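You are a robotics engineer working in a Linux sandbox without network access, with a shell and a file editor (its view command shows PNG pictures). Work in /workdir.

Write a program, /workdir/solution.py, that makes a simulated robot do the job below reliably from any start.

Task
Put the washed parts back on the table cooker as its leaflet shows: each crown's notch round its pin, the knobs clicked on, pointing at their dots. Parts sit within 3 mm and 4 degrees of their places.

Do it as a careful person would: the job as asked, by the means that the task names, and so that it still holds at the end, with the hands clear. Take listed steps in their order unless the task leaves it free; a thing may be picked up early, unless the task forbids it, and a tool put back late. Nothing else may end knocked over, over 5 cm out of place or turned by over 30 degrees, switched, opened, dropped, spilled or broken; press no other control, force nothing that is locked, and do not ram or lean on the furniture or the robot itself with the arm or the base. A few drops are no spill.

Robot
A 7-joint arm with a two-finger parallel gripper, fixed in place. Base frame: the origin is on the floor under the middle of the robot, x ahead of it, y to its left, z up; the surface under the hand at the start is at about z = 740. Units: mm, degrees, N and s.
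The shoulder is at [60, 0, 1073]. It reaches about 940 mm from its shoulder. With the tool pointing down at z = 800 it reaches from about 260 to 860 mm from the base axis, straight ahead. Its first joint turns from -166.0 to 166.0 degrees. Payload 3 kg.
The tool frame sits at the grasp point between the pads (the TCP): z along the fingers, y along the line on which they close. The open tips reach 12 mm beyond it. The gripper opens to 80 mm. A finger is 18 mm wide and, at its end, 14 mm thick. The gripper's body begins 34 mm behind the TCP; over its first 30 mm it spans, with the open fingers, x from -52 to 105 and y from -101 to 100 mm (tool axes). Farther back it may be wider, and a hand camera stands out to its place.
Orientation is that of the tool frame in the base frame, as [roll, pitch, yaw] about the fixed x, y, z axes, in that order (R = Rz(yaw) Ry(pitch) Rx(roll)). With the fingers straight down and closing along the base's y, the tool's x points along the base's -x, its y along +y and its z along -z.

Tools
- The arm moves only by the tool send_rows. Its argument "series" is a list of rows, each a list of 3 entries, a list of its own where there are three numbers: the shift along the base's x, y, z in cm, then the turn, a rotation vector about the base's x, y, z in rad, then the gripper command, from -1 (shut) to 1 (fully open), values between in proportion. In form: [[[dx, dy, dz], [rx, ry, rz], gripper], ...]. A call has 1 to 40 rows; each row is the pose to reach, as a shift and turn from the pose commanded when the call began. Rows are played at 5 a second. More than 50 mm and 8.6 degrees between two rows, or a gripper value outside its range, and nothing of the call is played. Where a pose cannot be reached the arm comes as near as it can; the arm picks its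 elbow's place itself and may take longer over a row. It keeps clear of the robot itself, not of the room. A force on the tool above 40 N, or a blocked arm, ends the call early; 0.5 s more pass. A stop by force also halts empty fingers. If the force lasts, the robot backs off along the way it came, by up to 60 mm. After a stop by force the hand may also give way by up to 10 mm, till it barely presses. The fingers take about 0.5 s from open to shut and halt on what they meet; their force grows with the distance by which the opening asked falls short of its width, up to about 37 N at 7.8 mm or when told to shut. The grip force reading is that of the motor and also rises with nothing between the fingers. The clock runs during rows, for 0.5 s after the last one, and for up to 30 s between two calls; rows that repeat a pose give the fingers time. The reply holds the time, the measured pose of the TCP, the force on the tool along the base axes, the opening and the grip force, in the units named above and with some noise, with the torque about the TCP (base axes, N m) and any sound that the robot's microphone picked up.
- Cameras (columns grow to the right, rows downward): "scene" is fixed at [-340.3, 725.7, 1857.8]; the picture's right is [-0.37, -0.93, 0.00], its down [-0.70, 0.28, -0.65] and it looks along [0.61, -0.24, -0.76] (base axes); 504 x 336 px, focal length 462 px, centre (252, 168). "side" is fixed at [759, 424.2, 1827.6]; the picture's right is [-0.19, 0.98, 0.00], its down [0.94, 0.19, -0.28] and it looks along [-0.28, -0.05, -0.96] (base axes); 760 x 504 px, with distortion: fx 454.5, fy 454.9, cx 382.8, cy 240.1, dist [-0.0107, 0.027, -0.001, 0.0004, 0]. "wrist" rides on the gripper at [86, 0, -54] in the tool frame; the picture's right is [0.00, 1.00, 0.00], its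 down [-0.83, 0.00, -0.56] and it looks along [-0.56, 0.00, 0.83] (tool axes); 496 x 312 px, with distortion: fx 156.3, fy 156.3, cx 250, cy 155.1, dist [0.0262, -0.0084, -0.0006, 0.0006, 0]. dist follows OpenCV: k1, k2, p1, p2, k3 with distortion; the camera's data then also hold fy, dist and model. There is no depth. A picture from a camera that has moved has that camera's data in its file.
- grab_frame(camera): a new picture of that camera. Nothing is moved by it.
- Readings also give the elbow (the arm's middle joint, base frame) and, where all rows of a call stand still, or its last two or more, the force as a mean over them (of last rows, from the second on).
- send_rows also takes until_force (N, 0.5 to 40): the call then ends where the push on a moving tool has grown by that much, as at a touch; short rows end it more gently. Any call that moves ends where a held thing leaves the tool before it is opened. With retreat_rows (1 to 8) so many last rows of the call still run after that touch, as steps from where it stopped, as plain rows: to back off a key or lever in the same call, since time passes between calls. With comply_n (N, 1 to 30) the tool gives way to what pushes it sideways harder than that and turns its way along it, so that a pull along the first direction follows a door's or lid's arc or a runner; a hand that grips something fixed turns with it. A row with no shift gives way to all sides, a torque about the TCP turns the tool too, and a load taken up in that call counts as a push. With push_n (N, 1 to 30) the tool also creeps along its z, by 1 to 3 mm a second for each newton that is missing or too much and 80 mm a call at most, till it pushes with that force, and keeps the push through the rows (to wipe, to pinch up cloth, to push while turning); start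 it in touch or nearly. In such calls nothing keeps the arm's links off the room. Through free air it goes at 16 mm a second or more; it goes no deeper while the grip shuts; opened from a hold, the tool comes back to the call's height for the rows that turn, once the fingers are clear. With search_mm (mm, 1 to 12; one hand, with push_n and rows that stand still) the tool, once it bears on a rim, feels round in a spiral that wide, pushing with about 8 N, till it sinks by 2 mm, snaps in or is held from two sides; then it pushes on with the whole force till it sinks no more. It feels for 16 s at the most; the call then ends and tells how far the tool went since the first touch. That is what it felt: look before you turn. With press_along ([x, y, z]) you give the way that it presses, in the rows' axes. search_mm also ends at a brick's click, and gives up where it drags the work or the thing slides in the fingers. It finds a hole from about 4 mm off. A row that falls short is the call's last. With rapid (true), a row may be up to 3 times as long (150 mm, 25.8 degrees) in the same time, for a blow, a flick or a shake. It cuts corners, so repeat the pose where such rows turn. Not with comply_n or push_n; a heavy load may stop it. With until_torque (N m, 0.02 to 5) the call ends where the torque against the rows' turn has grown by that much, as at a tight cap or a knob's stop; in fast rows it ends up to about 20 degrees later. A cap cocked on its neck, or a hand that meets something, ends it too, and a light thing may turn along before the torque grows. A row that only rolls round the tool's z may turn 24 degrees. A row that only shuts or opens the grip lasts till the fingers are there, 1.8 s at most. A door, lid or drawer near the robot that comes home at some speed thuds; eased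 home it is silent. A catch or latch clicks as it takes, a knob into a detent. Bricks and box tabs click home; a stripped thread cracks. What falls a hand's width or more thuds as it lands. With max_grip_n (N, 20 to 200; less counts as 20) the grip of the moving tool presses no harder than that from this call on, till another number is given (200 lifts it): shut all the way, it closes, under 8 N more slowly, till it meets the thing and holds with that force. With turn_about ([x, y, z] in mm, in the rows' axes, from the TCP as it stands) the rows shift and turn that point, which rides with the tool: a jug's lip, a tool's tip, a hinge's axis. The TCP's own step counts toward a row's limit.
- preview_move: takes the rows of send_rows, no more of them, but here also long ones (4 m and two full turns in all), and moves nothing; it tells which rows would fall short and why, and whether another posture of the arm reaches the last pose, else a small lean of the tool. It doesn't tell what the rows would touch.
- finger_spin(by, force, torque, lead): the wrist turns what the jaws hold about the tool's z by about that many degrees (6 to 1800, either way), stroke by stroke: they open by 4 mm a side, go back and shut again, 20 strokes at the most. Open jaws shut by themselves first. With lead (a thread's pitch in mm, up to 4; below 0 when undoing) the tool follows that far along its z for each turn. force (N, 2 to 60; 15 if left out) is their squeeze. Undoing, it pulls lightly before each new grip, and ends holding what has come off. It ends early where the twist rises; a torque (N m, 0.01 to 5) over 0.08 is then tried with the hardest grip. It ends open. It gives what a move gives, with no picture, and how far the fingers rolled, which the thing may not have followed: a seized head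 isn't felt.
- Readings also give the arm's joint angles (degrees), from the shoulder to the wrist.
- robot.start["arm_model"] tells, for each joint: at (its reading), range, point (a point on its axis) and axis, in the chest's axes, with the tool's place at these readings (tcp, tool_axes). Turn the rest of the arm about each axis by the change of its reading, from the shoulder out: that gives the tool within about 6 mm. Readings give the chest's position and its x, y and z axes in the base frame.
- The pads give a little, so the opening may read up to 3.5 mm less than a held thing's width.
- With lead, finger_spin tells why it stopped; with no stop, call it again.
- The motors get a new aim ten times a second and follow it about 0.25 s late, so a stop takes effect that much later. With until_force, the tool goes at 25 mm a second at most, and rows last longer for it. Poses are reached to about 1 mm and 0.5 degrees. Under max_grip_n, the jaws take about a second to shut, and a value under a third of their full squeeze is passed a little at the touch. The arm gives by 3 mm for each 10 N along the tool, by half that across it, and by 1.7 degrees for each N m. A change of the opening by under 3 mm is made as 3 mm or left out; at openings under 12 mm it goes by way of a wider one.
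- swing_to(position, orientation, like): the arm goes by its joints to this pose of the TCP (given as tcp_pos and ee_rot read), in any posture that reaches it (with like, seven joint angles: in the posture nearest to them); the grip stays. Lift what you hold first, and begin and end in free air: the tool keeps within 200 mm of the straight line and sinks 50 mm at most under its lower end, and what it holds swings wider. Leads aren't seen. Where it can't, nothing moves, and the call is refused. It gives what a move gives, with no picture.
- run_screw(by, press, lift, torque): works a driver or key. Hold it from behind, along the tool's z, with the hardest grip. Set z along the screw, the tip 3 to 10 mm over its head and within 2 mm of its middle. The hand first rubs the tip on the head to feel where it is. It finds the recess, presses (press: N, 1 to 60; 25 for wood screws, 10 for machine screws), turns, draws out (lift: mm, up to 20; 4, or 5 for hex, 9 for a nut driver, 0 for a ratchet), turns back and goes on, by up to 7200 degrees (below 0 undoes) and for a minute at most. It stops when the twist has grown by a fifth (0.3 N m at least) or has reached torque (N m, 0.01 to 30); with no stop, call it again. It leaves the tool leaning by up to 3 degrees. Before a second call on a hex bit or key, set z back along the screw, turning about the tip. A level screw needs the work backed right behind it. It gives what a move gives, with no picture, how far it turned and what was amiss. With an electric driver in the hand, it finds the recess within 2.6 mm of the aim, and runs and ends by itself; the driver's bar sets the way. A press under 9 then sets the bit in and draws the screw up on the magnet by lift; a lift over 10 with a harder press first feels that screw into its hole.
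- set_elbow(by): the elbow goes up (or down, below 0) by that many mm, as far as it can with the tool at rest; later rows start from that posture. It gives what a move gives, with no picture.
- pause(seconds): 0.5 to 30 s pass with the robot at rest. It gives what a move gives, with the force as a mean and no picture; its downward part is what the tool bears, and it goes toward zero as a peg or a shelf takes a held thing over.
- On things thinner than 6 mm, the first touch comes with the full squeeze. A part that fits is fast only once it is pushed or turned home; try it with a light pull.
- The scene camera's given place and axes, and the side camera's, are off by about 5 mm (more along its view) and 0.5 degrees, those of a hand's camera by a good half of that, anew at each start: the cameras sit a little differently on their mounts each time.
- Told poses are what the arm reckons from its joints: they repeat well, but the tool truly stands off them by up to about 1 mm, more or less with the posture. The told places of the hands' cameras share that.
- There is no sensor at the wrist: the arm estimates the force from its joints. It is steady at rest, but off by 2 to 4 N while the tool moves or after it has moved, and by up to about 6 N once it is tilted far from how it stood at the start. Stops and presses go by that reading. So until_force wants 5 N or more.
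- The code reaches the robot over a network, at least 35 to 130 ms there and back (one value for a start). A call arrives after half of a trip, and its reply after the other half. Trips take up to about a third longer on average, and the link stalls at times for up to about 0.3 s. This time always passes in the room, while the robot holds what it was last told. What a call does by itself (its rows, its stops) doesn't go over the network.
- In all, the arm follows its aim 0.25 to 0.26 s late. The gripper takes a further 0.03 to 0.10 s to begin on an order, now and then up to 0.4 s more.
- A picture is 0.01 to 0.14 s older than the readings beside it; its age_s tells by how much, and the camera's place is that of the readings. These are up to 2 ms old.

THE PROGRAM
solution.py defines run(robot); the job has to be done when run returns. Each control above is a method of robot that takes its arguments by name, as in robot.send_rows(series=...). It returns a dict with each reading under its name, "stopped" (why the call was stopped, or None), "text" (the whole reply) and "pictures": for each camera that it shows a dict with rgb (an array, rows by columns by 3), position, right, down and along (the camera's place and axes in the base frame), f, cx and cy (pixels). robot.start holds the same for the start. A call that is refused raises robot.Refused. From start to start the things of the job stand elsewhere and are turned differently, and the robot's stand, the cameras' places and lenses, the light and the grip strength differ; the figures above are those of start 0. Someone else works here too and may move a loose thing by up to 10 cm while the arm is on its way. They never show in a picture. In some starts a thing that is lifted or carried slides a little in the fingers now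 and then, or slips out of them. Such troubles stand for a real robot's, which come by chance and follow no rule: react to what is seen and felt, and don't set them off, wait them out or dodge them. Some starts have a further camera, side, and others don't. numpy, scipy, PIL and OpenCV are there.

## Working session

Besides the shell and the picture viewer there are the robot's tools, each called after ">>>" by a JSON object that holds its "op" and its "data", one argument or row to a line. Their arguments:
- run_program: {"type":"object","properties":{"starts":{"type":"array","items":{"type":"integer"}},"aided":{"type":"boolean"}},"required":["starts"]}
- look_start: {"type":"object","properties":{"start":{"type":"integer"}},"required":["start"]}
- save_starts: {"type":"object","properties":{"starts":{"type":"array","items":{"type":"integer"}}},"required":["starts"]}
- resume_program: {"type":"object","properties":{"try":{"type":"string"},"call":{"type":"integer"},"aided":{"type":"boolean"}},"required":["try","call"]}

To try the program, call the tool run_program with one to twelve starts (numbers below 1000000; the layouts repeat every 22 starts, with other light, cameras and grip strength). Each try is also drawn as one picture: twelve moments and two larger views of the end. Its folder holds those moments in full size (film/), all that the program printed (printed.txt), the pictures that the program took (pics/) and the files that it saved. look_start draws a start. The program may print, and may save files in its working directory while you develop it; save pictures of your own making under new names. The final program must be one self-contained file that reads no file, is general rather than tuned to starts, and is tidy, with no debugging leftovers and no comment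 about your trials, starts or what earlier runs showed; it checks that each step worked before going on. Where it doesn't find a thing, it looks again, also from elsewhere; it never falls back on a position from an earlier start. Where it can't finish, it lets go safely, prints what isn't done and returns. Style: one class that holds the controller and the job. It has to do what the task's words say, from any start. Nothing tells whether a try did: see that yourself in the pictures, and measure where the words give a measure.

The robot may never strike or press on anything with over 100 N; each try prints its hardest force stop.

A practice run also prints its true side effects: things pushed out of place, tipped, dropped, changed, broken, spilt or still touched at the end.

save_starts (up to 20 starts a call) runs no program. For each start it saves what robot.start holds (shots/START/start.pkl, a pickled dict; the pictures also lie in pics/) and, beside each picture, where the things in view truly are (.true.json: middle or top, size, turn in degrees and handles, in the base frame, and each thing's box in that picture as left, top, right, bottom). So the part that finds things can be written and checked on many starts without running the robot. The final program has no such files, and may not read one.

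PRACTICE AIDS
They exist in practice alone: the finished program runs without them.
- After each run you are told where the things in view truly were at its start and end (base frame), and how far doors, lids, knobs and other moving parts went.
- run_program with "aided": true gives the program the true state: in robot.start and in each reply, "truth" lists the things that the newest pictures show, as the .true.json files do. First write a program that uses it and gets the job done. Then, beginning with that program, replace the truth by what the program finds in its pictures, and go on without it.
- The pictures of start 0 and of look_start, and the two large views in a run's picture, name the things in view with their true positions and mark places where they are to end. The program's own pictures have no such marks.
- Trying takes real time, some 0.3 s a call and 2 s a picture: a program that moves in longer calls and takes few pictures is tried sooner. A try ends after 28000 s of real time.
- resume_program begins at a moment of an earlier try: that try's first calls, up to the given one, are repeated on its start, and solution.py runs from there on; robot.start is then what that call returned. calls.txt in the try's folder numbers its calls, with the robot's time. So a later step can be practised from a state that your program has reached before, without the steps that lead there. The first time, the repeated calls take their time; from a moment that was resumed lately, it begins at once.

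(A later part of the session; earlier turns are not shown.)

```bash
cd /workdir; sed -n 1,380p src/c_job.py
```

```text
# ---------------------------------------------------------------- the job

TABLE = 740.0
SURE = {"cooker": 0.4, "support": 0.45, "ring": 0.42, "cap": 0.52, "crown": 0.4, "knob": 0.55}
"""The share of its edges that a thing has to show to count as seen; the least mistakable come first."""
LYING, LOOSE = (5, 5, 0, 0, 0, 5), (4, 4, 4, 5, 5, 5)
"""How far a fit may shift and turn a thing that lies on a level top, and one that may lie askew."""
LEVEL_BONUS = 0.08
"""How much better a part has to fit askew than level to be taken as askew."""
EASY = 14
"""The cost up to which a plan is taken as it is."""
NO_PLAN = SimpleNamespace(cost=45, grasp=None)
"""What any plan has to beat."""
PROBES = ((0, 0), (0, 0), (2, 0), (-1, 1.7), (-1, -1.7), (1, 1.7), (-2, 0), (1, -1.7))
"""Where round its place a part is lowered, one after the other, until it sits."""


class CookerJob:
    """Moves the arm, keeps track of the cooker and its parts, and fits them one by one.

    A step that goes wrong raises one of `self.troubles`; the job then frees the hand and tries it anew.
    """

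    def __init__(self, robot):
        self.robot = robot
        self.troubles = (RuntimeError, LookupError, robot.Refused)
        self.reading = robot.start
        self.shoulder = np.add(robot.start["chest position"], robot.start["arm_model"]["point"][1])
        self.aim = self.measured()
        self.drift = np.eye(4)
        self.mount_error = np.eye(4)
        self.opening = 80.0
        self.cooker = frame(z=TABLE + COOKER.height)
        self.cooker_known = False
        self.poses = {}     # loose parts as last seen
        self.homes = {}     # loose parts as first seen
        self.upset = {}     # where parts are that may not lie upright
        self.seated = []
        self.held = None
        self.mishaps = []   # tool poses that weren't reached, or at which a grasp went wrong

    # ------------------------------------------------------------ moving

    def measured(self):
        return frame(*self.reading["tcp_pos"], *self.reading["ee_rot"][::-1])

    @property
    def tool(self):
        """The commanded pose, shifted to agree with the poses that come with the pictures."""
        return self.drift @ self.aim

    @property
    def table(self):
        return raised(self.cooker, -COOKER.height)

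    @property
    def safe_height(self):
        return self.cooker[2, 3] + 85

    def on_table(self, pose):
        return frame(*pose[:2, 3], self.table[2, 3])

    def lies_flat(self, pose):
        return tilt_of(pose) < 0.5 and abs(pose[2, 3] - self.table[2, 3]) < 0.5

    def bearing(self, pose):
        return np.degrees(np.arctan2(pose[..., 1, 3] - self.shoulder[1], pose[..., 0, 3] - self.shoulder[0]))

    def heading(self, tool):
        """Where the hand camera faces, counted so that it runs on through the last joint's range."""
        middle = self.bearing(tool) + 45
        return middle + wrap(yaw_of(tool @ DOWN) - middle)

    def strain(self, tools):
        """A cost that rises near the elbow's stops, a straight wrist and the last joint's stops, with the elbow up."""
        along = tools[..., :3, 2]
        back = tools[..., :3, 3] - 207 * along - self.shoulder
        forearm = unit(back * (1, 1, 0))
        for _ in range(3):
            across = unit(forearm - dot(forearm, along) * along)
            wrist = back - 88 * across
            stretch, out = np.sqrt(dot(wrist, wrist)), unit(wrist * (1, 1, 0))
            under_elbow = np.arccos(np.minimum((stretch + 47600 / stretch) / 785.6, 1)) + 0.211
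            tool_slope = np.arctan2(along[..., 2:], dot(along, out))
            bend = np.arcsin(wrist[..., 2:] / stretch) - under_elbow - tool_slope
            slope = tool_slope + np.maximum(bend, 0.2)
            forearm = np.cos(slope) * out + np.sin(slope) * (0, 0, 1)
        wound = np.degrees(np.arctan2(-dot(across, tools[..., :3, 1]), -dot(across, tools[..., :3, 0])))
        cost = 0
        for value, easy, scale, most in ((stretch, 665, 18, 708), (-stretch, -250, 15, -210),
                                         (-np.degrees(bend), -10, 5, 20), (np.abs(wrap(wound - 45)), 120, 20, 152)):
            cost = cost + np.where(value > most, np.inf, (np.maximum(value - easy, 0) / scale) ** 2)
        return cost[..., 0]

    def way(self, start, end, step, load=DOWN):
        """Tool poses on the way, such that the frame `load` in the tool's goes straight and tilts evenly."""
        first, last = (untwist(tool @ load @ frame(yaw=-yaw_of(tool @ load))) for tool in (start, end))
        yaw, turn = yaw_of(start @ load), self.heading(end) - self.heading(start)
        turn += wrap(yaw_of(end @ load) - yaw - turn)
        angle = abs(turn) + np.linalg.norm((last - first)[3:])
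        length = np.linalg.norm((last - first)[:3]) + np.radians(angle) * np.linalg.norm(load[:3, 3])
        shares = np.linspace(0, 1, int(max(length / step, angle / 8)) + 2)[1:]
        return np.array([twist(first + (last - first) * s) @ frame(yaw=yaw + turn * s) @ inverse(load) for s in shares])

    def play(self, poses, **options):
        """Sends poses as rows and returns why the arm stopped early, if it did."""
        for first in range(0, len(poses), 40):
            start, rows = self.tool, []
            for pose in poses[first:first + 40]:
                turn = Rotation.from_matrix(pose[:3, :3] @ start[:3, :3].T).as_rotvec()
                rows.append([((pose - start)[:3, 3] / 10).tolist(), turn.tolist(), self.opening / 40 - 1])
            self.reading = self.robot.send_rows(series=rows, **options)
            self.aim = inverse(self.drift) @ pose
            error = untwist(inverse(self.aim) @ self.measured())
            astray = self.reading["stopped"] or np.abs(error).max() > 2.5
            self.aim = self.measured() if astray else self.aim @ twist(0.25 * error)
            if self.held and abs(self.reading["finger_gap"] - self.held.gap) > 3.5:
                raise RuntimeError("it slipped in the fingers")
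            if astray:
                break
        return self.reading["stopped"]

    def rows_to(self, goals, step):
        poses = [self.tool]
        for goal in goals:
            poses += [*self.way(poses[-1], goal, step, self.held.load if self.held else DOWN), goal]
        return poses[1:]

    def arrived(self, goal, within):
        return np.abs(untwist(inverse(goal) @ self.tool)).max() < within

    def move(self, *goals, step=40.0):
        """Goes through free air from goal to goal, and makes up for a near miss."""
        stop = self.play(self.rows_to(goals, step))
        if not stop and self.arrived(goals[-1], 15) and not self.arrived(goals[-1], 2.5):
            stop = self.play(self.rows_to(goals[-1:], step))
        if stop or not self.arrived(goals[-1], 5):
            self.mishaps.append(goals[-1])
            raise RuntimeError(f"the arm didn't arrive ({stop or 'out of reach'})")

    def feel(self, goal, force, step=3.0):
        """Goes slowly towards a goal and tells whether it touched something on the way."""
        return bool(self.play(self.rows_to([goal], step), until_force=force))

    def travel(self, goal):
        """Takes the empty hand up and across, clear of all that stands on the table, to a goal or to above it."""
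        way = self.way(self.tool, goal, 100)
        z = self.safe_height + max((way[:, 2, 3] - lowest(HAND, way)).max() - 15, 0)
        self.move(*(at_height(tool, max(tool[2, 3], z)) for tool in (self.tool, goal)))

    def unwind(self):
        """Swings a wrist that has turned over back into the posture of the start, high above the table."""
        joints, start = self.reading["joint angles"], self.robot.start
        if abs(joints[4]) > 90 and joints[5] < 0:
            self.play(self.rows_to([at_height(self.tool, start["tcp_pos"][2])], 40))
            self.reading = self.robot.swing_to(
                position=start["tcp_pos"], orientation=start["ee_rot"], like=start["joint angles"])
            self.aim = self.measured()

    def grip(self, opening):
        self.opening = float(opening)
        self.play([self.tool] * 2)
        return self.reading["finger_gap"]

    # ------------------------------------------------------------ seeing

    def look(self):
        view = make_view(self.robot.grab_frame(camera="wrist")["pictures"]["wrist"])
        view.tool = view.camera @ inverse(CAMERA_MOUNT)
        view.camera = view.camera @ self.mount_error
        view.screens = [(fingers_shape(round(self.reading["finger_gap"]) - 1), view.tool), (PALM, view.tool)]
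        self.drift = frame(*(view.tool[:3, 3] - self.reading["tcp_pos"]))
        return view

    def look_at(self, spot, away, turn=0.0, lean=0.0):
        """Looks at a spot from `away` mm, leaning further in or out where the arm asks for it."""
        self.opening = 80.0
        for lean in sorted(range(-25, 51, 5), key=lambda other: abs(other - lean)):
            tool = frame(*spot[:3, 3], self.bearing(spot), -lean) @ frame(z=away, yaw=turn) @ DOWN
            tool = at_height(tool, max(tool[2, 3], self.safe_height + max(lean - 25, 0) * 2))
            if self.strain(tool) + self.shyness(tool) < 3:
                self.travel(tool)
                return self.look()
        raise LookupError("a spot is too far off to be looked at")

    def look_down_on(self, pose, earlier):
        """Looks from close by and straight above, and from another side than the earlier views."""
        def cost(tool):
            swing = abs(self.heading(tool) - self.heading(self.tool)) / 150
            same = sum(abs(wrap(self.heading(tool) - self.heading(view.tool))) < 70 for view in earlier)
            strain = max(self.strain(tool), self.strain(at_height(tool, self.safe_height)))
            return swing + 4 * same + strain + self.bother(tool, 80, self.things())

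        tool = min((frame(*pose[:3, 3], heading) @ frame(71, 0, 78) @ DOWN for heading in range(0, 360, 20)), key=cost)
        self.travel(tool)
        self.feel(tool, 10, step=5)
        return self.look()

    def things(self, but=None):
        """The cooker and the parts whose poses are known, each as its shape and pose."""
        poses = {**self.poses, **{name: self.cooker @ STEPS[name][1] for name in self.seated}}
        return [(COOKER, self.cooker)] + [(STEPS[name][0], pose) for name, pose in poses.items() if name != but]

    def fit(self, shape, pose, views, screens, spread, axes=None):
        """The pose near a given one that fits the views best, and the share of edges that agree."""
        axes = frame(*pose[:3, 3]) if axes is None else axes
        offset = inverse(axes) @ pose
        step, agreement = align(shape, views, screens, lambda x: [axes @ twist(x) @ offset] * len(views), spread)
        fewest = 0.4 * sum(len(visible_edges(shape, pose, view, []).points) for view in views)
        return axes @ twist(step) @ offset, agreement.sum() / max(len(agreement), fewest, 30)

    def examine(self, shape, pose, views, screens, askew=False):
        """Fits a part of which only the rough place and attitude are known."""
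        for steps in np.array([(-4, -2, 0, 2, 4), (-1.2, -0.6, 0, 0.6, 1.2)]):
            if askew or abs(pose[2, 2]) > 0.65:
                turned = [pose @ frame(yaw=yaw) for yaw in shape.turns]
            else:
                turned = [spun(shape, pose, yaw=yaw) for yaw in range(0, 360, 8)]
            pose = best_match(shape, turned, lattice(steps, steps), views, screens)
            if askew:
                tilted = [spun(shape, pose, pitch=pitch, roll=roll) for pitch in 6 * steps for roll in 6 * steps]
                pose = best_match(shape, tilted, lattice(steps, steps, 1.5 * steps), views, screens)
            pose, score = self.fit(shape, pose, views, screens, LOOSE if askew else LYING)
        return pose, score

    def could_lie(self, name, pose, slack):
        """Whether a part could lie at a pose: touching the table or a thing, not sunk into one, and not by the leaflet."""
        shape = STEPS[name][0]
        gap = min(clearance(shape, pose, self.things(but=name)), lowest(shape, pose) - self.table[2, 3])
        return abs(gap) < slack and distance(LEAFLET.solids, (inverse(self.cooker) @ middle_of(shape, pose))[None, :3, 3]) > 0

    def spot(self, name, views, area, span):
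        """The best match for an upright part on a level area, leaving out what is known to be something else."""
        shape, others = STEPS[name][0], self.things(but=name)
        votes = [circle_votes(view, area, span, 2, shape.circles) for view in views]
        found = []
        for cell, x, y in peaks(np.max(votes, axis=0), span, 2, 12):
            pose = area @ frame(x, y)
            if len(found) < 4 and all(apart(pose, other) > 15 for _, other in others) and self.could_lie(name, pose, 2.5):
                view = views[np.argmax([each[cell] for each in votes])]
                found.append(self.examine(shape, pose, [view], others))
                if found[-1][1] > SURE[shape.kind] + 0.15:
                    break
        return max(found, key=lambda match: match[1], default=(None, 0))

    def weigh(self, name, guess, views):
        """The best match for a part near a guess: in its place, level in each of its rests, or askew and either way up."""
        shape, others, place = STEPS[name][0], self.things(but=name), self.cooker @ STEPS[name][1]
        middle = middle_of(shape, guess)
        over_cooker = distance(COOKER.solids, (inverse(self.cooker) @ raised(self.on_table(middle), 30))[None, :3, 3]) < 0
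        ground = raised(self.on_table(middle), COOKER.height * over_cooker)
        level = [pose for pose in [place] + [ground @ set_down(shape, rest) for rest in shape.rests]
                 if apart(middle_of(shape, pose), middle) < 25]
        askew = [guess, flipped(shape, guess)][:1 + (shape.kind in ("crown", "ring", "knob"))]
        found = [self.examine(shape, start, views, others) for start in level]
        found += [(pose, score - LEVEL_BONUS) for pose, score in (self.examine(shape, start, views, others, True) for start in askew)]
        return max(((pose, score * self.could_lie(name, pose, 6)) for pose, score in found), key=lambda match: match[1])

    def guesses(self, name, views, near):
        """The likeliest poses near a spot for a part that may lie in any attitude, on top of something or leaning on it."""
        spots = near[:3, 3] + lattice(*[range(-204, 205, 12)] * 2)
        spots = spots[carry(inverse(self.cooker), spots)[:, 1] < LEAFLET.bounds[0, 1]]
        poses = circle_search(views, STEPS[name][0].circles, spots, self.table[2, 3] + np.array([-5, 115]))
        return [pose for pose in poses[:60] if self.could_lie(name, pose, 16)][:5]

    def find_cooker(self):
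        """Tries what the cameras take for the cooker; failing that, looks round with the hand."""
        area, span = frame(300, 0, self.cooker[2, 3]), (700, 1000)
        views = [make_view(picture) for picture in self.robot.start["pictures"].values()]
        for bearing in (0, 40, -40, 80, -80):
            guesses = [guess for view in views for guess in cooker_guesses(view, area, span, 4)]
            for pose, _ in sorted(guesses, key=lambda guess: -guess[1])[:3]:
                with suppress(LookupError):
                    if self.confirm_cooker(pose):
                        return self.calibrate()
            views = [self.look_at(frame(yaw=bearing) @ frame(550, 0, TABLE), 330),
                     make_view(self.robot.grab_frame(camera="scene")["pictures"]["scene"])]
        raise RuntimeError("it wasn't found")

    def confirm_cooker(self, guess):
        if not 300 < np.linalg.norm(guess[:2, 3] - self.shoulder[:2]) < 960:
            return False
        view = self.look_at(guess, 240)
        near = cooker_guesses(view, guess, (260, 260), 2)[0][0]
        matches = [self.fit(COOKER, pose, [view], self.fitted_on(pose), (5, 5, 3, 0, 0, 2))
                   for pose in (near, near @ frame(yaw=180), guess)]
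        pose, score = max(matches, key=lambda match: match[1])
        if score > SURE["cooker"]:
            self.cooker = at_height(pose, guess[2, 3])
        return score > SURE["cooker"]

    def fitted_on(self, cooker):
        return [(STEPS[name][0], cooker @ STEPS[name][1]) for name in self.seated]

    def calibrate(self):
        """Measures the cooker's pose and the camera's seat on the hand together, from all round."""
        views = [self.look_at(self.cooker @ frame(0, -45), away, turn, lean)
                 for away, turn, lean in ((130, -85, 0), (110, 0, 25), (170, 85, 0), (120, 165, 0), (100, 0, -15))]

        def poses_for(x):
            return [view.camera @ inverse(view.camera @ twist(x[:6])) @ self.cooker @ twist(x[6:]) for view in views]

        x, agreement = align(COOKER, views, self.fitted_on(self.cooker), poses_for,
                             (4, 4, 4, 1, 1, 1, 5, 5, 1, 0, 0, 2), (8, 6, 4, 3, 2, 1.5, 1.5))
        if agreement.mean() < SURE["cooker"]:
            raise RuntimeError("the views of it don't agree")
        self.mount_error = self.mount_error @ twist(x[:6])
        self.cooker = self.cooker @ twist(x[6:])
        self.cooker_known = True

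    def survey(self, turn=0):
        """Looks over the table round the cooker for all parts that are still to be fitted."""
        views = [self.look_at(self.table @ frame(x, y), 270, turn) for x, y in ((320, -120), (0, -230), (-320, -120))]
        self.poses = {}
        for name in sorted(STEPS, key=lambda name: list(SURE).index(STEPS[name][0].kind)):
            if name not in self.seated:
                pose, score = self.spot(name, views, self.table @ frame(0, -30), (560, 360))
                if score > 0.8 * SURE[STEPS[name][0].kind]:
                    self.poses[name] = pose

    def study_crown(self, shape, pose, screens, views):
        """Adds views from above until a crown's notch is clear; gives its pose and a score."""
        above = []
        for _ in range(3):
            above.append(self.look_down_on(pose, above))
            pose, score = self.examine(shape, pose, above, screens)
            pose, lead = notch_of(shape, pose, above)
            if lead > 0.6:
                break
        views += above
        return pose, (score + 0.1 * min(lead, 1)) * (lead > 0.25)

    def measure(self, name, near, turn):
        """The pose of a part that lies upright on the table near a spot, the fit's score and the views."""
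        shape, near = STEPS[name][0], self.on_table(near)
        views = [self.look_at(near, 140, turn)]
        pose, score = self.spot(name, views, near, (200, 200))
        doubtful = score > 0.8 * SURE[shape.kind] and (apart(pose, near) > 30 or score < SURE[shape.kind] + 0.1)
        if doubtful and shape.kind != "crown":
            views.append(self.look_at(pose, 120, turn + 60))
            pose, score = self.examine(shape, pose, views, self.things(but=name))
        return pose, score, views

    def rummage(self, name, near, turn):
        """The pose of a part that lies anyhow near a spot, the fit's score and the views."""
        sure, sides = SURE[STEPS[name][0].kind], (-75, 45, 165)
        views = [self.look_at(self.on_table(near), 230, turn + side) for side in sides]
        likely, found = [], [(None, 0, views)]
        for guess in [near] * int(tilt_of(near) > 60) + self.guesses(name, views, near):
            if all(score < sure + 0.15 and apart(pose, guess) > 15 for pose, score in likely):
                likely.append(self.weigh(name, guess, views))
        for guess, score in sorted(likely, key=lambda match: -match[1])[:3]:
            if score > 0.55 * sure and all(match[1] < sure for match in found):
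                views, sides = [self.look_at(guess, 110, turn + side) for side in sides[::-1]], sides[::-1]
                found.append((*self.weigh(name, guess, views), views))
        return max(found, key=lambda match: match[1])

    def leads(self, name):
        """Spots to look for a part at: where it or its like was last seen or lost, what a survey finds, all round."""
        if name in self.poses:
            yield self.poses.pop(name), 0
        for other, spot in list(self.upset.items()):
            if STEPS[other][0] is STEPS[name][0]:
                yield spot, 0
        for turn, x in ((0, 0), (30, -190), (-30, 190)):
            self.survey(turn)
            if name in self.poses:
                yield self.poses.pop(name), turn
            yield self.cooker @ frame(x, -90), turn

    def locate(self, name):
        """Finds and measures a loose part."""
        shape = STEPS[name][0]
        for near, turn in self.leads(name):
            for method, share in ((self.rummage, 0.85), (self.measure, 1))[::1 if name in self.upset else -1]:
                with suppress(LookupError):
                    pose, score, views = method(name, near, turn)
                    if shape.kind == "crown" and score > 0.8 * SURE["crown"] and tilt_of(pose) < 0.5:
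```

```bash
cd /workdir; sed -n 380,730p src/c_job.py
```

```text
                    if shape.kind == "crown" and score > 0.8 * SURE["crown"] and tilt_of(pose) < 0.5:
                        pose, score = self.study_crown(shape, pose, self.things(but=name), [])
                    if score > share * SURE[shape.kind]:
                        return side_of(shape, pose, views) if shape.kind == "cap" else pose
        raise RuntimeError("it wasn't found")

    # ------------------------------------------------------------ planning

    def stoop(self, tools):
        """A cost that rises as the hand or the fingertips come near to the table."""
        return sum((np.maximum(self.table[2, 3] + wanted - lowest(shape, tools), 0) / scale) ** 3
                   for shape, wanted, scale in ((HAND, 16, 4.5), (fingers_shape(40), 1.5, 1)))

    def shyness(self, tool):
        """A cost for a pose like one at which something went wrong."""
        return 5 * sum(apart(self.on_table(tool), self.on_table(other)) < 30
                       and np.linalg.norm(untwist(inverse(other) @ tool)[3:]) < 25 for other in self.mishaps)

    def known_table(self):
        """The corners, in the cooker's frame, of the stretch of table that the cooker and the parts took up."""
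        things = [(COOKER, self.cooker)] + [(STEPS[name][0], pose) for name, pose in self.homes.items()]
        points = np.vstack([carry(inverse(self.cooker) @ pose, shape.hull) for shape, pose in things])
        return points.min(0)[:2], points.max(0)[:2]

    def bother(self, tool, opening, things):
        """A cost that rises as the hand or its open fingers come near to things, or reach sideways past the parts."""
        (left, _), (right, _) = self.known_table()
        xs = carry(inverse(self.cooker) @ tool, HAND.hull)[:, 0]
        crowding = sum((max(wanted - clearance(shape, tool, things, wanted), 0) / scale) ** 3
                       for shape, wanted, scale in ((HAND, 16, 4.5), (fingers_shape(round(opening)), 7, 2.5)))
        return crowding + (max(left - xs.min(), xs.max() - right, 0) / 30) ** 2 + self.shyness(tool)

    def plan(self, name, start, ends, grasps, best=NO_PLAN, extra=0.0):
        """The cheapest grasp that suits a pose of the part and one of the poses it may go to, if it beats `best`."""
        things = self.things(but=name) + [(LEAFLET, self.cooker)]
        tools = np.array([grasp.tool for grasp in grasps])
        picks, puts = start @ tools, np.array(ends)[:, None] @ tools
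        costs = (extra + np.array([grasp.cost for grasp in grasps]) + self.strain(picks) + self.stoop(picks)
                 + self.strain(puts) + self.stoop(puts) + np.abs(self.heading(puts) - self.heading(picks)) / 150)
        at_pick = {}
        for e, g in zip(*np.unravel_index(np.argsort(costs, axis=None)[:np.sum(costs < best.cost)], costs.shape)):
            grasp, pick, put, cost = grasps[g], picks[g], puts[e, g], costs[e, g]
            if cost < best.cost and g not in at_pick:
                at_pick[g] = self.bother(pick, grasp.opening, things)
            cost += at_pick.get(g, 0)
            if cost < best.cost:
                cost += self.bother(put, grasp.opening, things)
            if cost < best.cost:
                load = inverse(grasp.tool) if tilt_of(start) < 60 else DOWN
                cost += self.strain(self.way(*(at_height(tool, self.safe_height) for tool in (pick, put)), 60, load)).max() / 4
            if cost < best.cost:
                best = SimpleNamespace(cost=cost, grasp=grasp, end=ends[e], load=load)
        return best

    def free_spots(self, name, room):
        """A few free spots on the known stretch of table, those near the part and with `room` round them first."""
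        shape, others = STEPS[name][0], self.things(but=name) + [(LEAFLET, self.cooker)]
        low, high = self.known_table()
        rated = []
        for x, y, _ in lattice(*map(np.arange, low + shape.radius, high - shape.radius + 1, (20, 20))):
            spot = self.table @ frame(x, y)
            free = clearance(shape, spot, others, room)
            if free > 10:
                rated.append((apart(spot, self.poses[name]) + 4 * (room - free), spot))
        spots = []
        for _, spot in sorted(rated, key=lambda pair: pair[0]):
            if len(spots) < 12 and all(apart(spot, other) > 35 for other in spots):
                spots.append(spot)
        return spots

    def plan_fitting(self, name, start, best=NO_PLAN):
        shape, place = STEPS[name]
        ends = [self.cooker @ place @ frame(yaw=yaw) for yaw in range(0, 360, shape.period or 45)]
        return self.plan(name, start, ends, grasps_of(shape, firm=True), best)

    def plan_laying(self, name, best):
        """A plan to lay a part flat on the table, where and turned so that it is easy to fit."""
        shape, easy = STEPS[name][0], SimpleNamespace(cost=0.6 * EASY, grasp=None)
        for spot in self.free_spots(name, 25):
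            rests = [spot @ frame(yaw=yaw) for yaw in range(0, shape.period or 1, 30)]
            rests = [rest @ frame(yaw=yaw) for rest in rests if self.plan_fitting(name, rest, easy).grasp
                     for yaw in range(0, 360, shape.period or 45)]
            if rests:
                best = self.plan(name, self.poses[name], rests, grasps_of(shape, firm=False), best)
            if best.cost < EASY:
                break
        return best

    def plan_turning(self, name):
        """A plan to set a part that lies on its side or upside down on the table, as near to upright as can be."""
        shape, start, best = STEPS[name][0], self.poses[name], NO_PLAN
        level = np.degrees(np.arctan2(*np.round(start[2, 1::-1], 2)))
        spots, grasps = self.free_spots(name, 60)[:6], turning_grasps(shape)
        for (stage, tilt), heading in product(enumerate(shape.stages), range(0, 360, 30)):
            axes = frame(yaw=level + heading)
            turned = [SimpleNamespace(**{**vars(grasp), "tool": axes @ grasp.tool}) for grasp in grasps]
            turned = [grasp for grasp in turned if self.stoop(start @ grasp.tool) < best.cost]
            rest = set_down(shape, frame(pitch=tilt) @ inverse(axes))
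            ends = [spot @ frame(yaw=yaw) @ rest for spot in spots for yaw in range(0, 360, 30)]
            extra = 6 * stage + 14 * (tilt > tilt_of(start) - 20) + abs(wrap(heading, 180)) / 45
            if turned and ends:
                best = self.plan(name, start, ends, turned, best, extra)
        return best

    # ------------------------------------------------------------ handling a part

    def pick(self, name, plan):
        """Takes a part, with a look on the way down and one at how it then sits in the fingers."""
        shape, others, start, grasp = STEPS[name][0], self.things(but=name), self.poses[name], plan.grasp
        self.mishaps.append(start @ grasp.tool)
        self.opening = grasp.opening
        above = withdrawn(start @ grasp.tool, 40)
        self.travel(above)
        bumped = self.feel(above, 10, step=5)
        pose, score = self.fit(shape, start, [self.look()], others, LYING)
        if score < 0.75 * SURE[shape.kind] and not bumped:
            raise RuntimeError("it isn't where it was")
        goal = pose @ grasp.tool
        bumped = bumped or self.feel(withdrawn(goal, 8), 10, step=5) or self.feel(goal, 8, step=2)
        if not self.arrived(goal, 2.5 if bumped else 4):
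            raise RuntimeError("the hand didn't get down to it")
        if abs(self.grip(0) - grasp.width) > 4:
            raise RuntimeError("the fingers didn't shut on it as they should")
        view = self.look()
        seen, score = self.fit(shape, pose, [view], others, LYING)
        in_hand = inverse(view.tool) @ (seen if score > 0.75 * SURE[shape.kind] else pose)
        if shape is KNOB:
            in_hand[:3, :3] = grasp.tool[:3, :3].T
        self.mishaps.pop()
        del self.poses[name]
        self.held = SimpleNamespace(name=name, shape=shape, grasp=grasp, pose=in_hand, gap=self.reading["finger_gap"],
                                    load=plan.load, start=pose, way_back=pose if tilt_of(start) < 0.5 else plan.end)

    def holding_at(self, pose):
        """The tool pose that puts the held part at a pose."""
        return pose @ inverse(self.held.pose)

    def bring(self, goal):
        """Carries the held part to a tool pose, as low as the table and what stands between allow."""
        held, things = self.held, self.things()
        margins = ((held.shape, held.pose, 11 + 0.2 * held.shape.radius), (HAND, np.eye(4), 6),
                   (fingers_shape(round(held.gap)), np.eye(4), 6))
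        for z in np.arange(max(self.tool[2, 3] + 6, goal[2, 3]), self.safe_height + 70, 5):
            start, end = at_height(self.tool, z), at_height(goal, z)
            way = self.way(start, end, 25, held.load)
            if all(lowest(shape, way @ offset).min() > self.table[2, 3] + 5
                   and all(clearance(shape, tool @ offset, things, margin) >= margin for tool in way)
                   for shape, offset, margin in margins):
                break
        self.move(start, end, goal, step=30)

    def check_hold(self, view):
        """Measures where the part sits in the fingers now, in case it has slid or swung there."""
        held = self.held
        axes = frame(*view.tool[:3, 3], yaw_of(view.tool @ DOWN))
        before, swing = view.tool @ held.pose, 4 * held.shape.give[4]
        swung = [axes @ frame(pitch=pitch) @ inverse(axes) @ before for pitch in np.arange(-swing, swing + 1, 2)]
        match = best_match(held.shape, swung, lattice(zs=np.arange(-12, 7)), [view], [])
        if held.shape.kind == "ring":
            match = best_match(held.shape, [match @ frame(yaw=yaw) for yaw in range(-14, 15, 2)], lattice(), [view], [])
        match, score = self.fit(held.shape, match, [view], [], held.shape.give, axes)
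        moved = np.linalg.norm(carry(match, held.shape.wire) - carry(before, held.shape.wire), axis=1).max()
        if moved > 1.5 and score > self.fit(held.shape, before, [view], [], np.zeros(6))[1] + 0.05:
            held.pose = inverse(view.tool) @ match

    def check_cooker(self, view):
        """The cooker's pose as seen in the same picture as the held part."""
        screens = self.things()[1:] + [(self.held.shape, view.tool @ self.held.pose)]
        pose, score = self.fit(COOKER, self.cooker, [view], screens, (1, 1, 0, 0, 0, 0.2))
        if score < 0.6 * SURE["cooker"] or apart(pose, self.cooker) > 4:
            self.cooker_known = False
            raise RuntimeError("the cooker isn't where it was")
        return pose

    def misfit(self, name, pose):
        """How far a part is from its place: sideways, upwards, in tilt and in turn."""
        shape, place = STEPS[name]
        off = inverse(self.cooker @ place) @ pose
        turn = abs(wrap(yaw_of(off), shape.period)) if shape.period else 0.0
        return np.array([np.hypot(*off[:2, 3]), off[2, 3], tilt_of(off), turn])

    def find_hole(self, target):
        """Lets the held part feel round for its hole or spindle, and then sets it straight."""
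        self.play([self.tool] * 2, push_n=8, search_mm=4, press_along=[0, 0, -1])
        straight = frame(*(self.tool @ self.held.pose)[:3, 3] + [0, 0, 0.4], yaw_of(target))
        self.play(self.rows_to([self.holding_at(straight)], 10))

    def click_on(self):
        """Presses the held knob home; if no click is heard, a light pull tells whether it is fast."""
        self.feel(raised(self.tool, -14), 25, step=2)
        return "snap" in str(self.reading.get("heard")) or self.feel(raised(self.tool, 5), 6, step=1)

    def seat(self, name, end):
        """Lowers the held part onto its place until it sits there, and lets go."""
        held, place = self.held, inverse(self.cooker) @ end
        searches = held.shape.kind in ("crown", "knob")
        entry = 22 if held.shape is KNOB else 15
        self.bring(raised(self.holding_at(end), entry + 10))
        for x, y in PROBES[:3 if searches else None]:
            view = self.look()
            self.check_hold(view)
            target = self.check_cooker(view) @ frame(x, y) @ place
            goal = self.holding_at(target)
            self.move(raised(goal, entry - 4), step=10)
            self.feel(raised(goal, -7), 8)
            if searches and self.tool[2, 3] - goal[2, 3] > 2.2:
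                self.find_hole(target)
            self.check_hold(self.look())
            misfit = self.misfit(name, self.tool @ held.pose)
            if held.shape is KNOB:
                if np.all(misfit < (4, 7, 6, 2.5)) and self.click_on():
                    return self.let_go()
            elif np.all(misfit < (4, 2, 4, 2.5)):
                return self.let_go()
            self.move(raised(self.tool, 10), raised(goal, entry + 10), step=10)
        raise RuntimeError("it wouldn't sit in its place")

    def lay(self, rest):
        """Sets the held part down on the table and lets go."""
        name, goal = self.held.name, self.holding_at(rest)
        self.bring(raised(goal, 12 if apart(goal, self.tool) > 60 else 8))
        self.feel(raised(goal, -12), 8, step=2)
        self.let_go()
        self.poses[name] = rest
        if self.lies_flat(rest):
            self.upset.pop(name, None)

    def let_go(self):
        """Opens the fingers and leaves upwards, or backwards from a part that may tip towards the hand."""
        held, self.held = self.held, None
        pose = self.poses[held.name] = self.tool @ held.pose
        self.grip(max(held.grasp.opening - 3, held.gap + 10))
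        self.move(raised(self.tool, 45) if tilt_of(pose) < 20 else self.tool @ frame(z=-45), step=15)

    def sits(self, name, views):
        """Whether the views show a part in its place."""
        (shape, place), others = STEPS[name], self.things(but=name)
        pose, score = self.fit(shape, self.cooker @ place, views, others, LYING)
        askew, askew_score = self.fit(shape, pose, views, others, LOOSE)
        if askew_score > score + LEVEL_BONUS:
            pose, score = askew, askew_score
        return score > 0.7 * SURE[shape.kind] and np.all(self.misfit(name, pose) < (2.8, 2.5, 5, 3.5))

    def check_place(self, name):
        """Looks from two sides at a part that was let go, and tells whether it sits as it should."""
        shape, pose = STEPS[name][0], self.poses[name]
        views = [self.look()]
        if shape.kind == "crown":
            pose, score = self.study_crown(shape, self.cooker @ STEPS[name][1], self.things(but=name), views)
            if not score or self.misfit(name, pose)[3] > 3.5:
                return False
        else:
            turn = self.heading(self.tool) - self.bearing(self.tool)
            views.append(self.look_at(pose, 110, turn + (90 if turn < 45 else -90)))
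        return self.sits(name, views)

    def free_hand(self):
        """Lays what is still held on the table, opens the fingers and goes up."""
        held, self.held = self.held, None
        if held and self.grip(0) > 2:
            self.held, held.gap = held, self.reading["finger_gap"]
            self.lay(held.way_back)
        elif held:
            back = (held.start - self.tool)[:2, 3]
            self.upset[held.name] = frame(*back * min(60 / np.linalg.norm(back), 1)) @ self.on_table(self.tool)
        elif self.reading["finger_gap"] > 2:
            self.grip(min(max(self.opening, self.reading["finger_gap"] + 12), 80))
        self.unwind()
        self.travel(self.tool)
        self.grip(80)

    # ------------------------------------------------------------ the steps

    def prepare(self):
        self.find_cooker()
        self.survey()
        for left, right in (("left pan support", "right pan support"), ("left knob", "right knob")):
            if left in self.poses and right in self.poses:
                self.poses[left], self.poses[right] = sorted(
                    (self.poses[left], self.poses[right]), key=lambda pose: (inverse(self.cooker) @ pose)[0, 3])
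        self.homes = dict(self.poses)

    def take_a_step(self, name):
        """Fits a loose part, or lays it where it is nearer to being fitted; tells whether it was fitted."""
        start = self.poses[name] = self.upset[name] = self.locate(name)
        if self.lies_flat(start):
            self.homes.setdefault(name, self.upset.pop(name))
        knob = STEPS[name][0] is KNOB
        if not knob and np.all(self.misfit(name, start)[:3] < (3, 3, 6)) and self.check_place(name):
            return True
        plan = fitting = self.plan_fitting(name, start) if tilt_of(start) < 0.5 else NO_PLAN
        if tilt_of(start) > 60 and STEPS[name][0].stages:
            plan = self.plan_turning(name)
        elif fitting.cost > EASY:
            plan = self.plan_laying(name, fitting)
        if plan is NO_PLAN:
            raise RuntimeError("it can't be reached")
        self.pick(name, plan)
        if plan is not fitting:
            self.lay(plan.end)
            return False
        self.seat(name, plan.end)
        if not knob and not self.check_place(name):
            self.upset[name] = self.poses[name]
            raise RuntimeError("it doesn't sit as it should")
        return True

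    def fit_part(self, name):
        if not self.cooker_known:
            self.find_cooker()
        if not any(self.take_a_step(name) for _ in range(5)):
            raise RuntimeError("it won't lie so that it can be fitted")
        del self.poses[name]
        self.upset.pop(name, None)
        self.seated.append(name)

    def inspect(self):
        """Looks the finished cooker over and tells which parts aren't in their places."""
        views = [self.look_at(self.cooker @ frame(x, -60), 130, turn) for x, turn in ((70, 120), (0, 30), (-70, -60))]
        return [name for name in self.seated if STEPS[name][0].kind != "crown" and not self.sits(name, views)]

    def insist(self, what, step, *arguments, tries=8):
        for _ in range(tries):
            try:
                step(*arguments)
                return True
            except self.troubles as trouble:
                print(f"{what}: {trouble}")
            for _ in range(3):
                with suppress(*self.troubles):
                    self.free_hand()
                    break
        return False

    def run(self):
        amiss = []
        if self.insist("cooker", self.prepare, tries=3) and all(self.insist(name, self.fit_part, name) for name in STEPS):
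            with suppress(*self.troubles):
                amiss = self.inspect()
        with suppress(*self.troubles):
            self.travel(at_height(self.tool, self.safe_height + 80))
        missing = [name for name in STEPS if name not in self.seated or name in amiss]
        print("Not done: " + ", ".join(missing) if missing else "All parts are in their places.")


def run(robot):
    CookerJob(robot).run()
```

```bash
cd /workdir; cat dev/build.sh dev/hooks.py dev/x_drop.py dev/lib.py; ls dev runs | head -150
```

```text
#!/bin/bash
cd /workdir; cat src/a_core.py src/b_shapes.py src/c_job.py > dev/sol.py
if [ "$1" = final ]; then cp dev/sol.py solution.py; else cat dev/sol.py dev/hooks.py $1 > solution.py; fi
python3 -c "import solution" && wc -l solution.py


# ---- development hooks
import pickle,time,traceback
np.set_printoptions(suppress=True,precision=2,linewidth=200)
class Dev(CookerJob):
    def __init__(s,r):
        super().__init__(r);s.log=[];s.fits=[];s.f=open('trace.txt','w');s.name='';s.t0=time.process_time()
    def say(s,*a): print('%5.0f'%s.reading['time_s'],*a,file=s.f,flush=True)
    def play(s,poses,**o):
        try: return super().play(poses,**o)
        finally:
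            d=s.reading;r=d['stopped']
            if r or d.get('heard') or (o and s.held): s.say('  play',*o.values(),len(poses),'z %.1f want %.1f'%(s.tool[2,3],poses[-1][2,3]),'gap',d['finger_gap'],d.get('heard') or '',d.get('the tool went since the first touch') or '',(r or '').replace('the force on the tool changed by as much as was asked','TOUCH').split(';')[0][8:90])
    def move(s,*goals,**o):
        try: return super().move(*goals,**o)
        except RuntimeError as e:
            if 'arrive' in str(e):
                g=goals[-1];s.say('  NOARRIVE want',g[:3,3].round(0),'head %.0f tilt %.0f'%(s.heading(g)-s.bearing(g),180-tilt_of(g)),'off',untwist(inverse(g)@s.tool).round(1),'q',s.reading['joint angles'],s.reading['text'][:600].replace('\n',' | '))
            raise
    def grip(s,o):
        r=super().grip(o)
        if o==0: s.say('  grip',o,r,s.reading['grip_force'])
        return r
    def look(s):
        g=s.robot.grab_frame;keep={}
        class R:
            def grab_frame(_,**k): keep['o']=g(**k);return keep['o']
        r=s.robot;s.robot=R()
        try: v=super().look()
        finally: s.robot=r
        c=dict(keep['o']['pictures']['wrist']);v.n=len(s.log)
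        c.update(truth=keep['o'].get('truth'),gap=s.reading['finger_gap'],tcp=s.reading['tcp_pos'],rot=s.reading['ee_rot'],name=s.name,by=[f.name for f in traceback.extract_stack()[:-1] if f.name in CookerJob.__dict__],
                 cooker=s.cooker,mount=s.mount_error,poses=dict(s.poses),seated=list(s.seated),held=s.held and s.held.pose,t=s.reading['time_s'],q=s.reading['joint angles'])
        s.log.append(c);return v
    def fit(s,shape,pose,views,screens,spread,axes=None):
        p,sc=super().fit(shape,pose,views,screens,spread,axes);by=traceback.extract_stack()[-2].name
        s.fits.append(dict(kind=shape.kind,r=getattr(shape,'radius',0),pose=p,score=sc,views=[getattr(v,'n',-1) for v in views],by=by))
        if by!='examine': s.say('  fit',by,shape.kind,s.fits[-1]['views'],untwist(inverse(pose)@p).round(1),'%.2f'%sc)
        return p,sc
    def examine(s,shape,pose,views,screens,askew=False):
        p,sc=super().examine(shape,pose,views,screens,askew)
        s.say('  examine',shape.kind,shape.radius,[getattr(v,'n',-1) for v in views],p[:3,3].round(1),'%.1f'%yaw_of(p),('ASKEW' if askew else '')+(' tilt %.0f'%tilt_of(p) if askew or tilt_of(p)>1 else ''),'%.2f'%sc);return p,sc
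    def calibrate(s):
        super().calibrate();s.say('calib',untwist(s.mount_error),s.cooker[:3,3],'%.2f'%yaw_of(s.cooker))
    def check_hold(s,view):
        b=s.held.pose;super().check_hold(view)
        if s.held.pose is not b: s.say('  SLID',untwist(s.held.pose@inverse(b)).round(1))
    def pick(s,name,plan):
        g=plan.grasp
        pick=s.poses[name]@g.tool;put=plan.end@g.tool;th=s.things(but=name)
        s.say(' plan %.1f head %.0f -> %.0f lean %.0f %.0f z %.0f w %.0f strain %.1f %.1f stoop %.1f %.1f out %.1f'%(plan.cost,s.heading(pick)-yaw_of(s.cooker),s.heading(put)-yaw_of(s.cooker),180-tilt_of(pick),180-tilt_of(put),g.tool[2,3],g.width,s.strain(pick),s.strain(put),s.stoop(pick),s.stoop(put),s.bother(pick,g.opening,th)),
              'clear',np.array([clearance(h,t,th) for t in(pick,put) for h in(HAND,fingers_shape(round(g.opening)))]).round(0),'LAY %s tilt %.0f -> %.0f'%((inverse(s.cooker)@plan.end)[:2,3].round(0),tilt_of(s.poses[name]),tilt_of(plan.end)) if lowest(STEPS[name][0],plan.end)<780 else '','cpu %.0f'%(time.process_time()-s.t0))
        return super().pick(name,plan)
    def unwind(s):
        q=s.reading['joint angles'];super().unwind()
        if q!=s.reading['joint angles']: s.say('  UNWOUND',q,s.reading['joint angles'],s.reading['stopped'])
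    def locate(s,name):
        p=super().locate(name);c=s.log[-1];T=c['truth'];T=(T['things'] if isinstance(T,dict) else T) or []
        m=middle_of(STEPS[name][0],p)[:3,3];T=sorted(T,key=lambda t:np.linalg.norm(t['centre']-m))[:1]
        s.say(' located',m.round(1),'yaw %.0f tilt %.0f'%(yaw_of(p),tilt_of(p)),[(t['name'],t['centre'],t['yaw'],t['tilt']) for t in T]);return p
    def misfit(s,name,pose):
        m=super().misfit(name,pose);s.say('  misfit',m.round(1));return m
    def fit_part(s,name,*a):
        s.name=name;s.say('==',name,'cpu %.0f'%(time.process_time()-s.t0))
        try: return super().fit_part(name,*a)
        except Exception as e: s.say('!!',e);raise
    def inspect(s):
        s.name='inspect';s.say('== inspect');return super().inspect()
_notch=notch_of
def notch_of(*a):
    p,l=_notch(*a);DEV.say('  notch %.1f lead %.2f'%(yaw_of(p),l));return p,l
def run(robot):
    global DEV
    d=DEV=globals().get('X',Dev)(robot)
    try: d.run()
    finally:
        d.say('end cpu %.0f'%(time.process_time()-d.t0))
        pickle.dump(dict(log=d.log,fits=d.fits,cooker=d.cooker,mount=d.mount_error,poses=d.poses),open('log.pkl','wb'))
class X(Dev):
    "drops parts on purpose along the carry and logs the truth"
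    FIRST=None;TUMBLE=.25
    def __init__(s,r):
        super().__init__(r);s.rng=np.random.default_rng(int(abs(r.start['tcp_pos'][0]*1000+r.start['tcp_pos'][1]*77))+SEED);s.done=set();s.drops=[];s.seating=False
    def seat(s,name,end):
        s.seating=name not in s.done and name in s.victims
        try: return super().seat(name,end)
        finally: s.seating=False
    def move(s,*goals,**o):
        if not(s.held and s.seating and len(goals)==3): return super().move(*goals,**o)
        name=s.held.name;s.done.add(name);s.seating=False
        poses=s.rows_to(goals,30);inv=inverse(s.cooker)
        over=[k for k,p in enumerate(poses) if distance(COOKER.solids,(inv@at_height(p@s.held.pose,780))[None,:3,3])<25]
        k=int(s.rng.integers(over[0],len(poses)))
        tail=poses[k+1:k+4];tail+=[poses[-1]]*(3-len(tail));poses=poses[:k+1]
        if s.rng.random()<s.TUMBLE:
            g=raised(poses[-1],30)@frame(pitch=s.rng.choice([-1,1])*s.rng.uniform(15,30));poses+=list(s.way(poses[-1],g,20));tail=[g]*3
        if len(poses)>36: s.play(poses[:-20]);poses=poses[-20:]
        start,rows=s.tool,[]
        for j,pose in enumerate(poses+tail):
            turn=Rotation.from_matrix(pose[:3,:3]@start[:3,:3].T).as_rotvec()
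            rows.append([((pose-start)[:3,3]/10).tolist(),turn.tolist(),-1 if j<len(poses) else (s.held.gap+7)/40-1])
        s.reading=s.robot.send_rows(series=rows);s.aim=s.measured();s.opening=s.held.gap+7
        held,s.held=s.held,None
        s.play([raised(s.tool,15)]*3);s.held=held
        s.say('  DROPPED',name,'row',k,(inv@poses[-1]@held.pose)[:3,3].round(0));s.drops.append(dict(name=name,n=len(s.log),at=poses[-1]@held.pose,tool=s.tool,start=held.start))
        raise RuntimeError('dropped on purpose')
    def truth_of(s,name,near):
        TN={'large crown':'large burner crown','small crown':'small burner crown','large cap':'large burner cap','small cap':'small burner cap','left pan support':'pan support','right pan support':'pan support','coffee pot ring':'coffee pot ring','left knob':'cooker knob','right knob':'cooker knob'}
        for c in s.log[:s.drops[-1]['n']-1:-1]:
            T=c['truth'];T=(T['things'] if isinstance(T,dict) else T) or []
            T=[t for t in T if t['name']==TN[name] and all(np.linalg.norm(middle_of(sh,p)[:3,3]-t['centre'])>6 for sh,p in s.things(but=name) if sh is STEPS[name][0])]
            if T: return min(T,key=lambda t:np.linalg.norm(t['centre']-near[:3,3]))
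    def leads(s,name):
        if s.drops and s.drops[-1]['name']==name:
            for k,l in enumerate(super().leads(name)):
                yield l
                return
        else: yield from super().leads(name)
    def locate(s,name):
        d=s.drops[-1] if s.drops and s.drops[-1]['name']==name else None
        if not d or 'truth' in d: return super().locate(name)
        d['near']=s.upset.get(name);d['far']=[len(s.log)+k for k in(0,1,2)]
        try: p=d['found']=super().locate(name)
        except RuntimeError: p=None
        t=d['truth']=s.truth_of(name,d['at'])
        ok=p is not None and t and np.linalg.norm(middle_of(STEPS[name][0],p)[:3,3]-t['centre'])<6 and abs(tilt_of(p)-t['tilt'])<8
        s.say('  VERDICT',name,'OK' if ok else 'WRONG' if p is not None else 'MISSED',t and ((inverse(s.cooker)@frame(*t['centre']))[:3,3].round(0),t['tilt']))
        d['close']=[d['far'][2]+k for k in(1,2,3)]
        if not ok:
            if t and t['centre'][2]>700:
                d['close']=[s.look_at(frame(*t['centre']),110,side).n for side in(165,45,-75)]
            s.poses.pop(name,None);raise KeyboardInterrupt
        return p
    def run(s):
        names=list(STEPS);i0=int(s.rng.integers(0,7));s.victims=names[i0:] if s.FIRST is None else s.FIRST
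        s.insist('cooker',s.prepare,tries=2)
        for name in names:
            try: ok=s.insist(name,s.fit_part,name,tries=3)
            except KeyboardInterrupt: ok=False
            s.say('  RESULT',name,ok,'(dropped)' if name in s.done else '')
            pickle.dump(s.drops,open('drops.pkl','wb'))
            if not ok and STEPS[name][0].kind in('crown','support'): break
SEED=0
import sys,pickle,time,re,glob,os
exec(open('/workdir/dev/sol.py').read())
np.set_printoptions(suppress=True,precision=2,linewidth=200)
def loadrun(r):
    d=glob.glob('/workdir/runs/%03d_*'%r)[0] if isinstance(r,int) else r
    return pickle.load(open(d+'/log.pkl','rb'))
def view_of(L,n):
    c=L['log'][n];v=make_view(c);v.tool=v.camera@inverse(CAMERA_MOUNT);v.camera=v.camera@L['mount'];v.n=n
    v.screens=[(fingers_shape(round(c['gap'])-1),v.tool),(PALM,v.tool)];return v
def gam(im,g=.8,p=99.5): return (np.clip(im/max(1,np.percentile(im,p)),0,1)**g*255).astype(np.uint8)
def grid(ims,n):
    h=max(i.shape[0] for i in ims); w=max(i.shape[1] for i in ims)
    ims=[np.pad(i if i.ndim==3 else np.dstack([i]*3),((0,h-i.shape[0]),(0,w-i.shape[1]),(0,0))) for i in ims]
    while len(ims)%n: ims.append(np.zeros_like(ims[0]))
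    return np.vstack([np.hstack(ims[r:r+n]) for r in range(0,len(ims),n)])
def save(p,im): cv2.imwrite('/workdir/v/'+p,im[:,:,::-1] if im.ndim==3 else im)
def label(im,t):
    im=np.ascontiguousarray(im);cv2.putText(im,t,(3,14),0,.45,(0,0,0),3);cv2.putText(im,t,(3,14),0,.45,(255,255,0),1);return im
def overlay(shape,pose,v,screens=(),size=330,text='',pad=10,dots=True):
    px=project(v,pose,shape.wire);lo=px.min(0)-pad;hi=px.max(0)+pad;c=(lo+hi)/2;s=size/(hi-lo).max()
    M=np.array([[s,0,size/2-s*c[0]],[0,s,size/2-s*c[1]]])
    im=gam(np.maximum(cv2.warpAffine(v.rgb,M,(size,size),flags=cv2.INTER_CUBIC),0))
    if dots:
        e=visible_edges(shape,pose,v,list(screens));off,w=edge_offsets(v,e,1.5);a=w*np.exp(-(off/.9)**2)
        for p,k in zip(e.pixels@M[:,:2].T+M[:,2],a): cv2.circle(im,tuple(np.round(p*4).astype(int)),4,(0,255,0) if k>.4 else(255,0,0),-1,cv2.LINE_AA,2)
    return label(im[::-1,::-1],text)
def tru(c):
    T=c['truth'];return (T['things'] if isinstance(T,dict) else T) or []
def true_cooker(L):
    for c in L['log']:
        for t in tru(c):
            if t['name']=='table cooker': return frame(*t['centre'][:2],802,t['yaw'])@frame(0,16.2)
TN={'large crown':'large burner crown','small crown':'small burner crown','large cap':'large burner cap','small cap':'small burner cap','left pan support':'pan support','right pan support':'pan support','coffee pot ring':'coffee pot ring','left knob':'cooker knob','right knob':'cooker knob'}
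def job_of(L,n):
    c=L['log'][n];st=pickle.load(open('/workdir/shots/0/start.pkl','rb'));J=CookerJob(SimpleNamespace(start=st,Refused=KeyError))
    J.cooker=L['cooker'];J.mount_error=L['mount'];J.poses={k:p for k,p in c['poses'].items() if p[2,3]<790}
    J.seated=c.get('seated') or [k for k,p in c['poses'].items() if p[2,3]>790];J.homes={k:p for k,p in next(c for c in L['log'] if len(c['poses'])>6)['poses'].items()};return J
def true_of(c,name,near):
    T=[t for t in tru(c) if t['name']==TN[name]]
    return min(T,key=lambda t:np.linalg.norm(t['centre']-near[:3,3])) if T else None
def drops_of(pattern):
    out=[]
    for r in sorted(glob.glob('/workdir/runs/'+pattern)):
        if not os.path.exists(r+'/drops.pkl'): continue
        L=loadrun(r)
        for d in pickle.load(open(r+'/drops.pkl','rb')):
            if d.get('truth') and d['truth']['centre'][2]>700: out.append(SimpleNamespace(**d,L=L,run=r.split('/')[-1]))
    return out
def crop(v,centre,r,size=260,text=''):
    px=project(v,frame(*centre),lattice((-r,r),(-r,r),(-r/2,r/2)));lo=px.min(0);hi=px.max(0);c=project(v,frame(*centre),np.zeros((1,3)))[0];s=size/min((hi-lo).max(),300)
    M=np.array([[s,0,size/2-s*c[0]],[0,s,size/2-s*c[1]]])
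    return label(gam(np.maximum(cv2.warpAffine(v.rgb,M,(size,size),flags=cv2.INTER_CUBIC),0))[::-1,::-1],text)
dev:
base.py
bias.py
build.sh
cal1.py
core.py
dbg.py
dims.py
e1.py
e2.py
e3.py
e4.py
geo.py
hand.py
hooks.py
lay.py
lib.py
prof.py
shapes.py
show.py
sol.py
t1.py
t2.py
t3.py
t4.py
t5.py
tr.py
tt.sh
two.sh
unw.py
x_13.py
x_blind.py
x_drop.py
x_touch.py

runs:
003_start19
004_start21
005_start21
006_start21
007_start21
008_start3
009_start0
010_start0
010_start3
011_start0
011_start12
011_start3
012_start0
012_start1
012_start2
012_start3
012_start4
012_start5
013_start0
014_start0
015_start0
016_start0
016_start1
016_start16
016_start2
016_start20
016_start3
017_start0
018_start0
019_start0
020_start0
021_start10
021_start11
021_start12
021_start13
021_start14
021_start20
021_start4
021_start5
021_start6
021_start7
021_start8
021_start9
022_start14
022_start7
023_start1
023_start14
023_start3
023_start9
024_start0
024_start10
024_start11
024_start13
024_start15
024_start16
024_start17
024_start18
024_start19
024_start2
024_start20
024_start21
025_start13
026_start100
026_start101
026_start102
026_start103
026_start104
026_start105
```

```bash
cd /workdir; dev/build.sh
```

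```text
1422 solution.py
```

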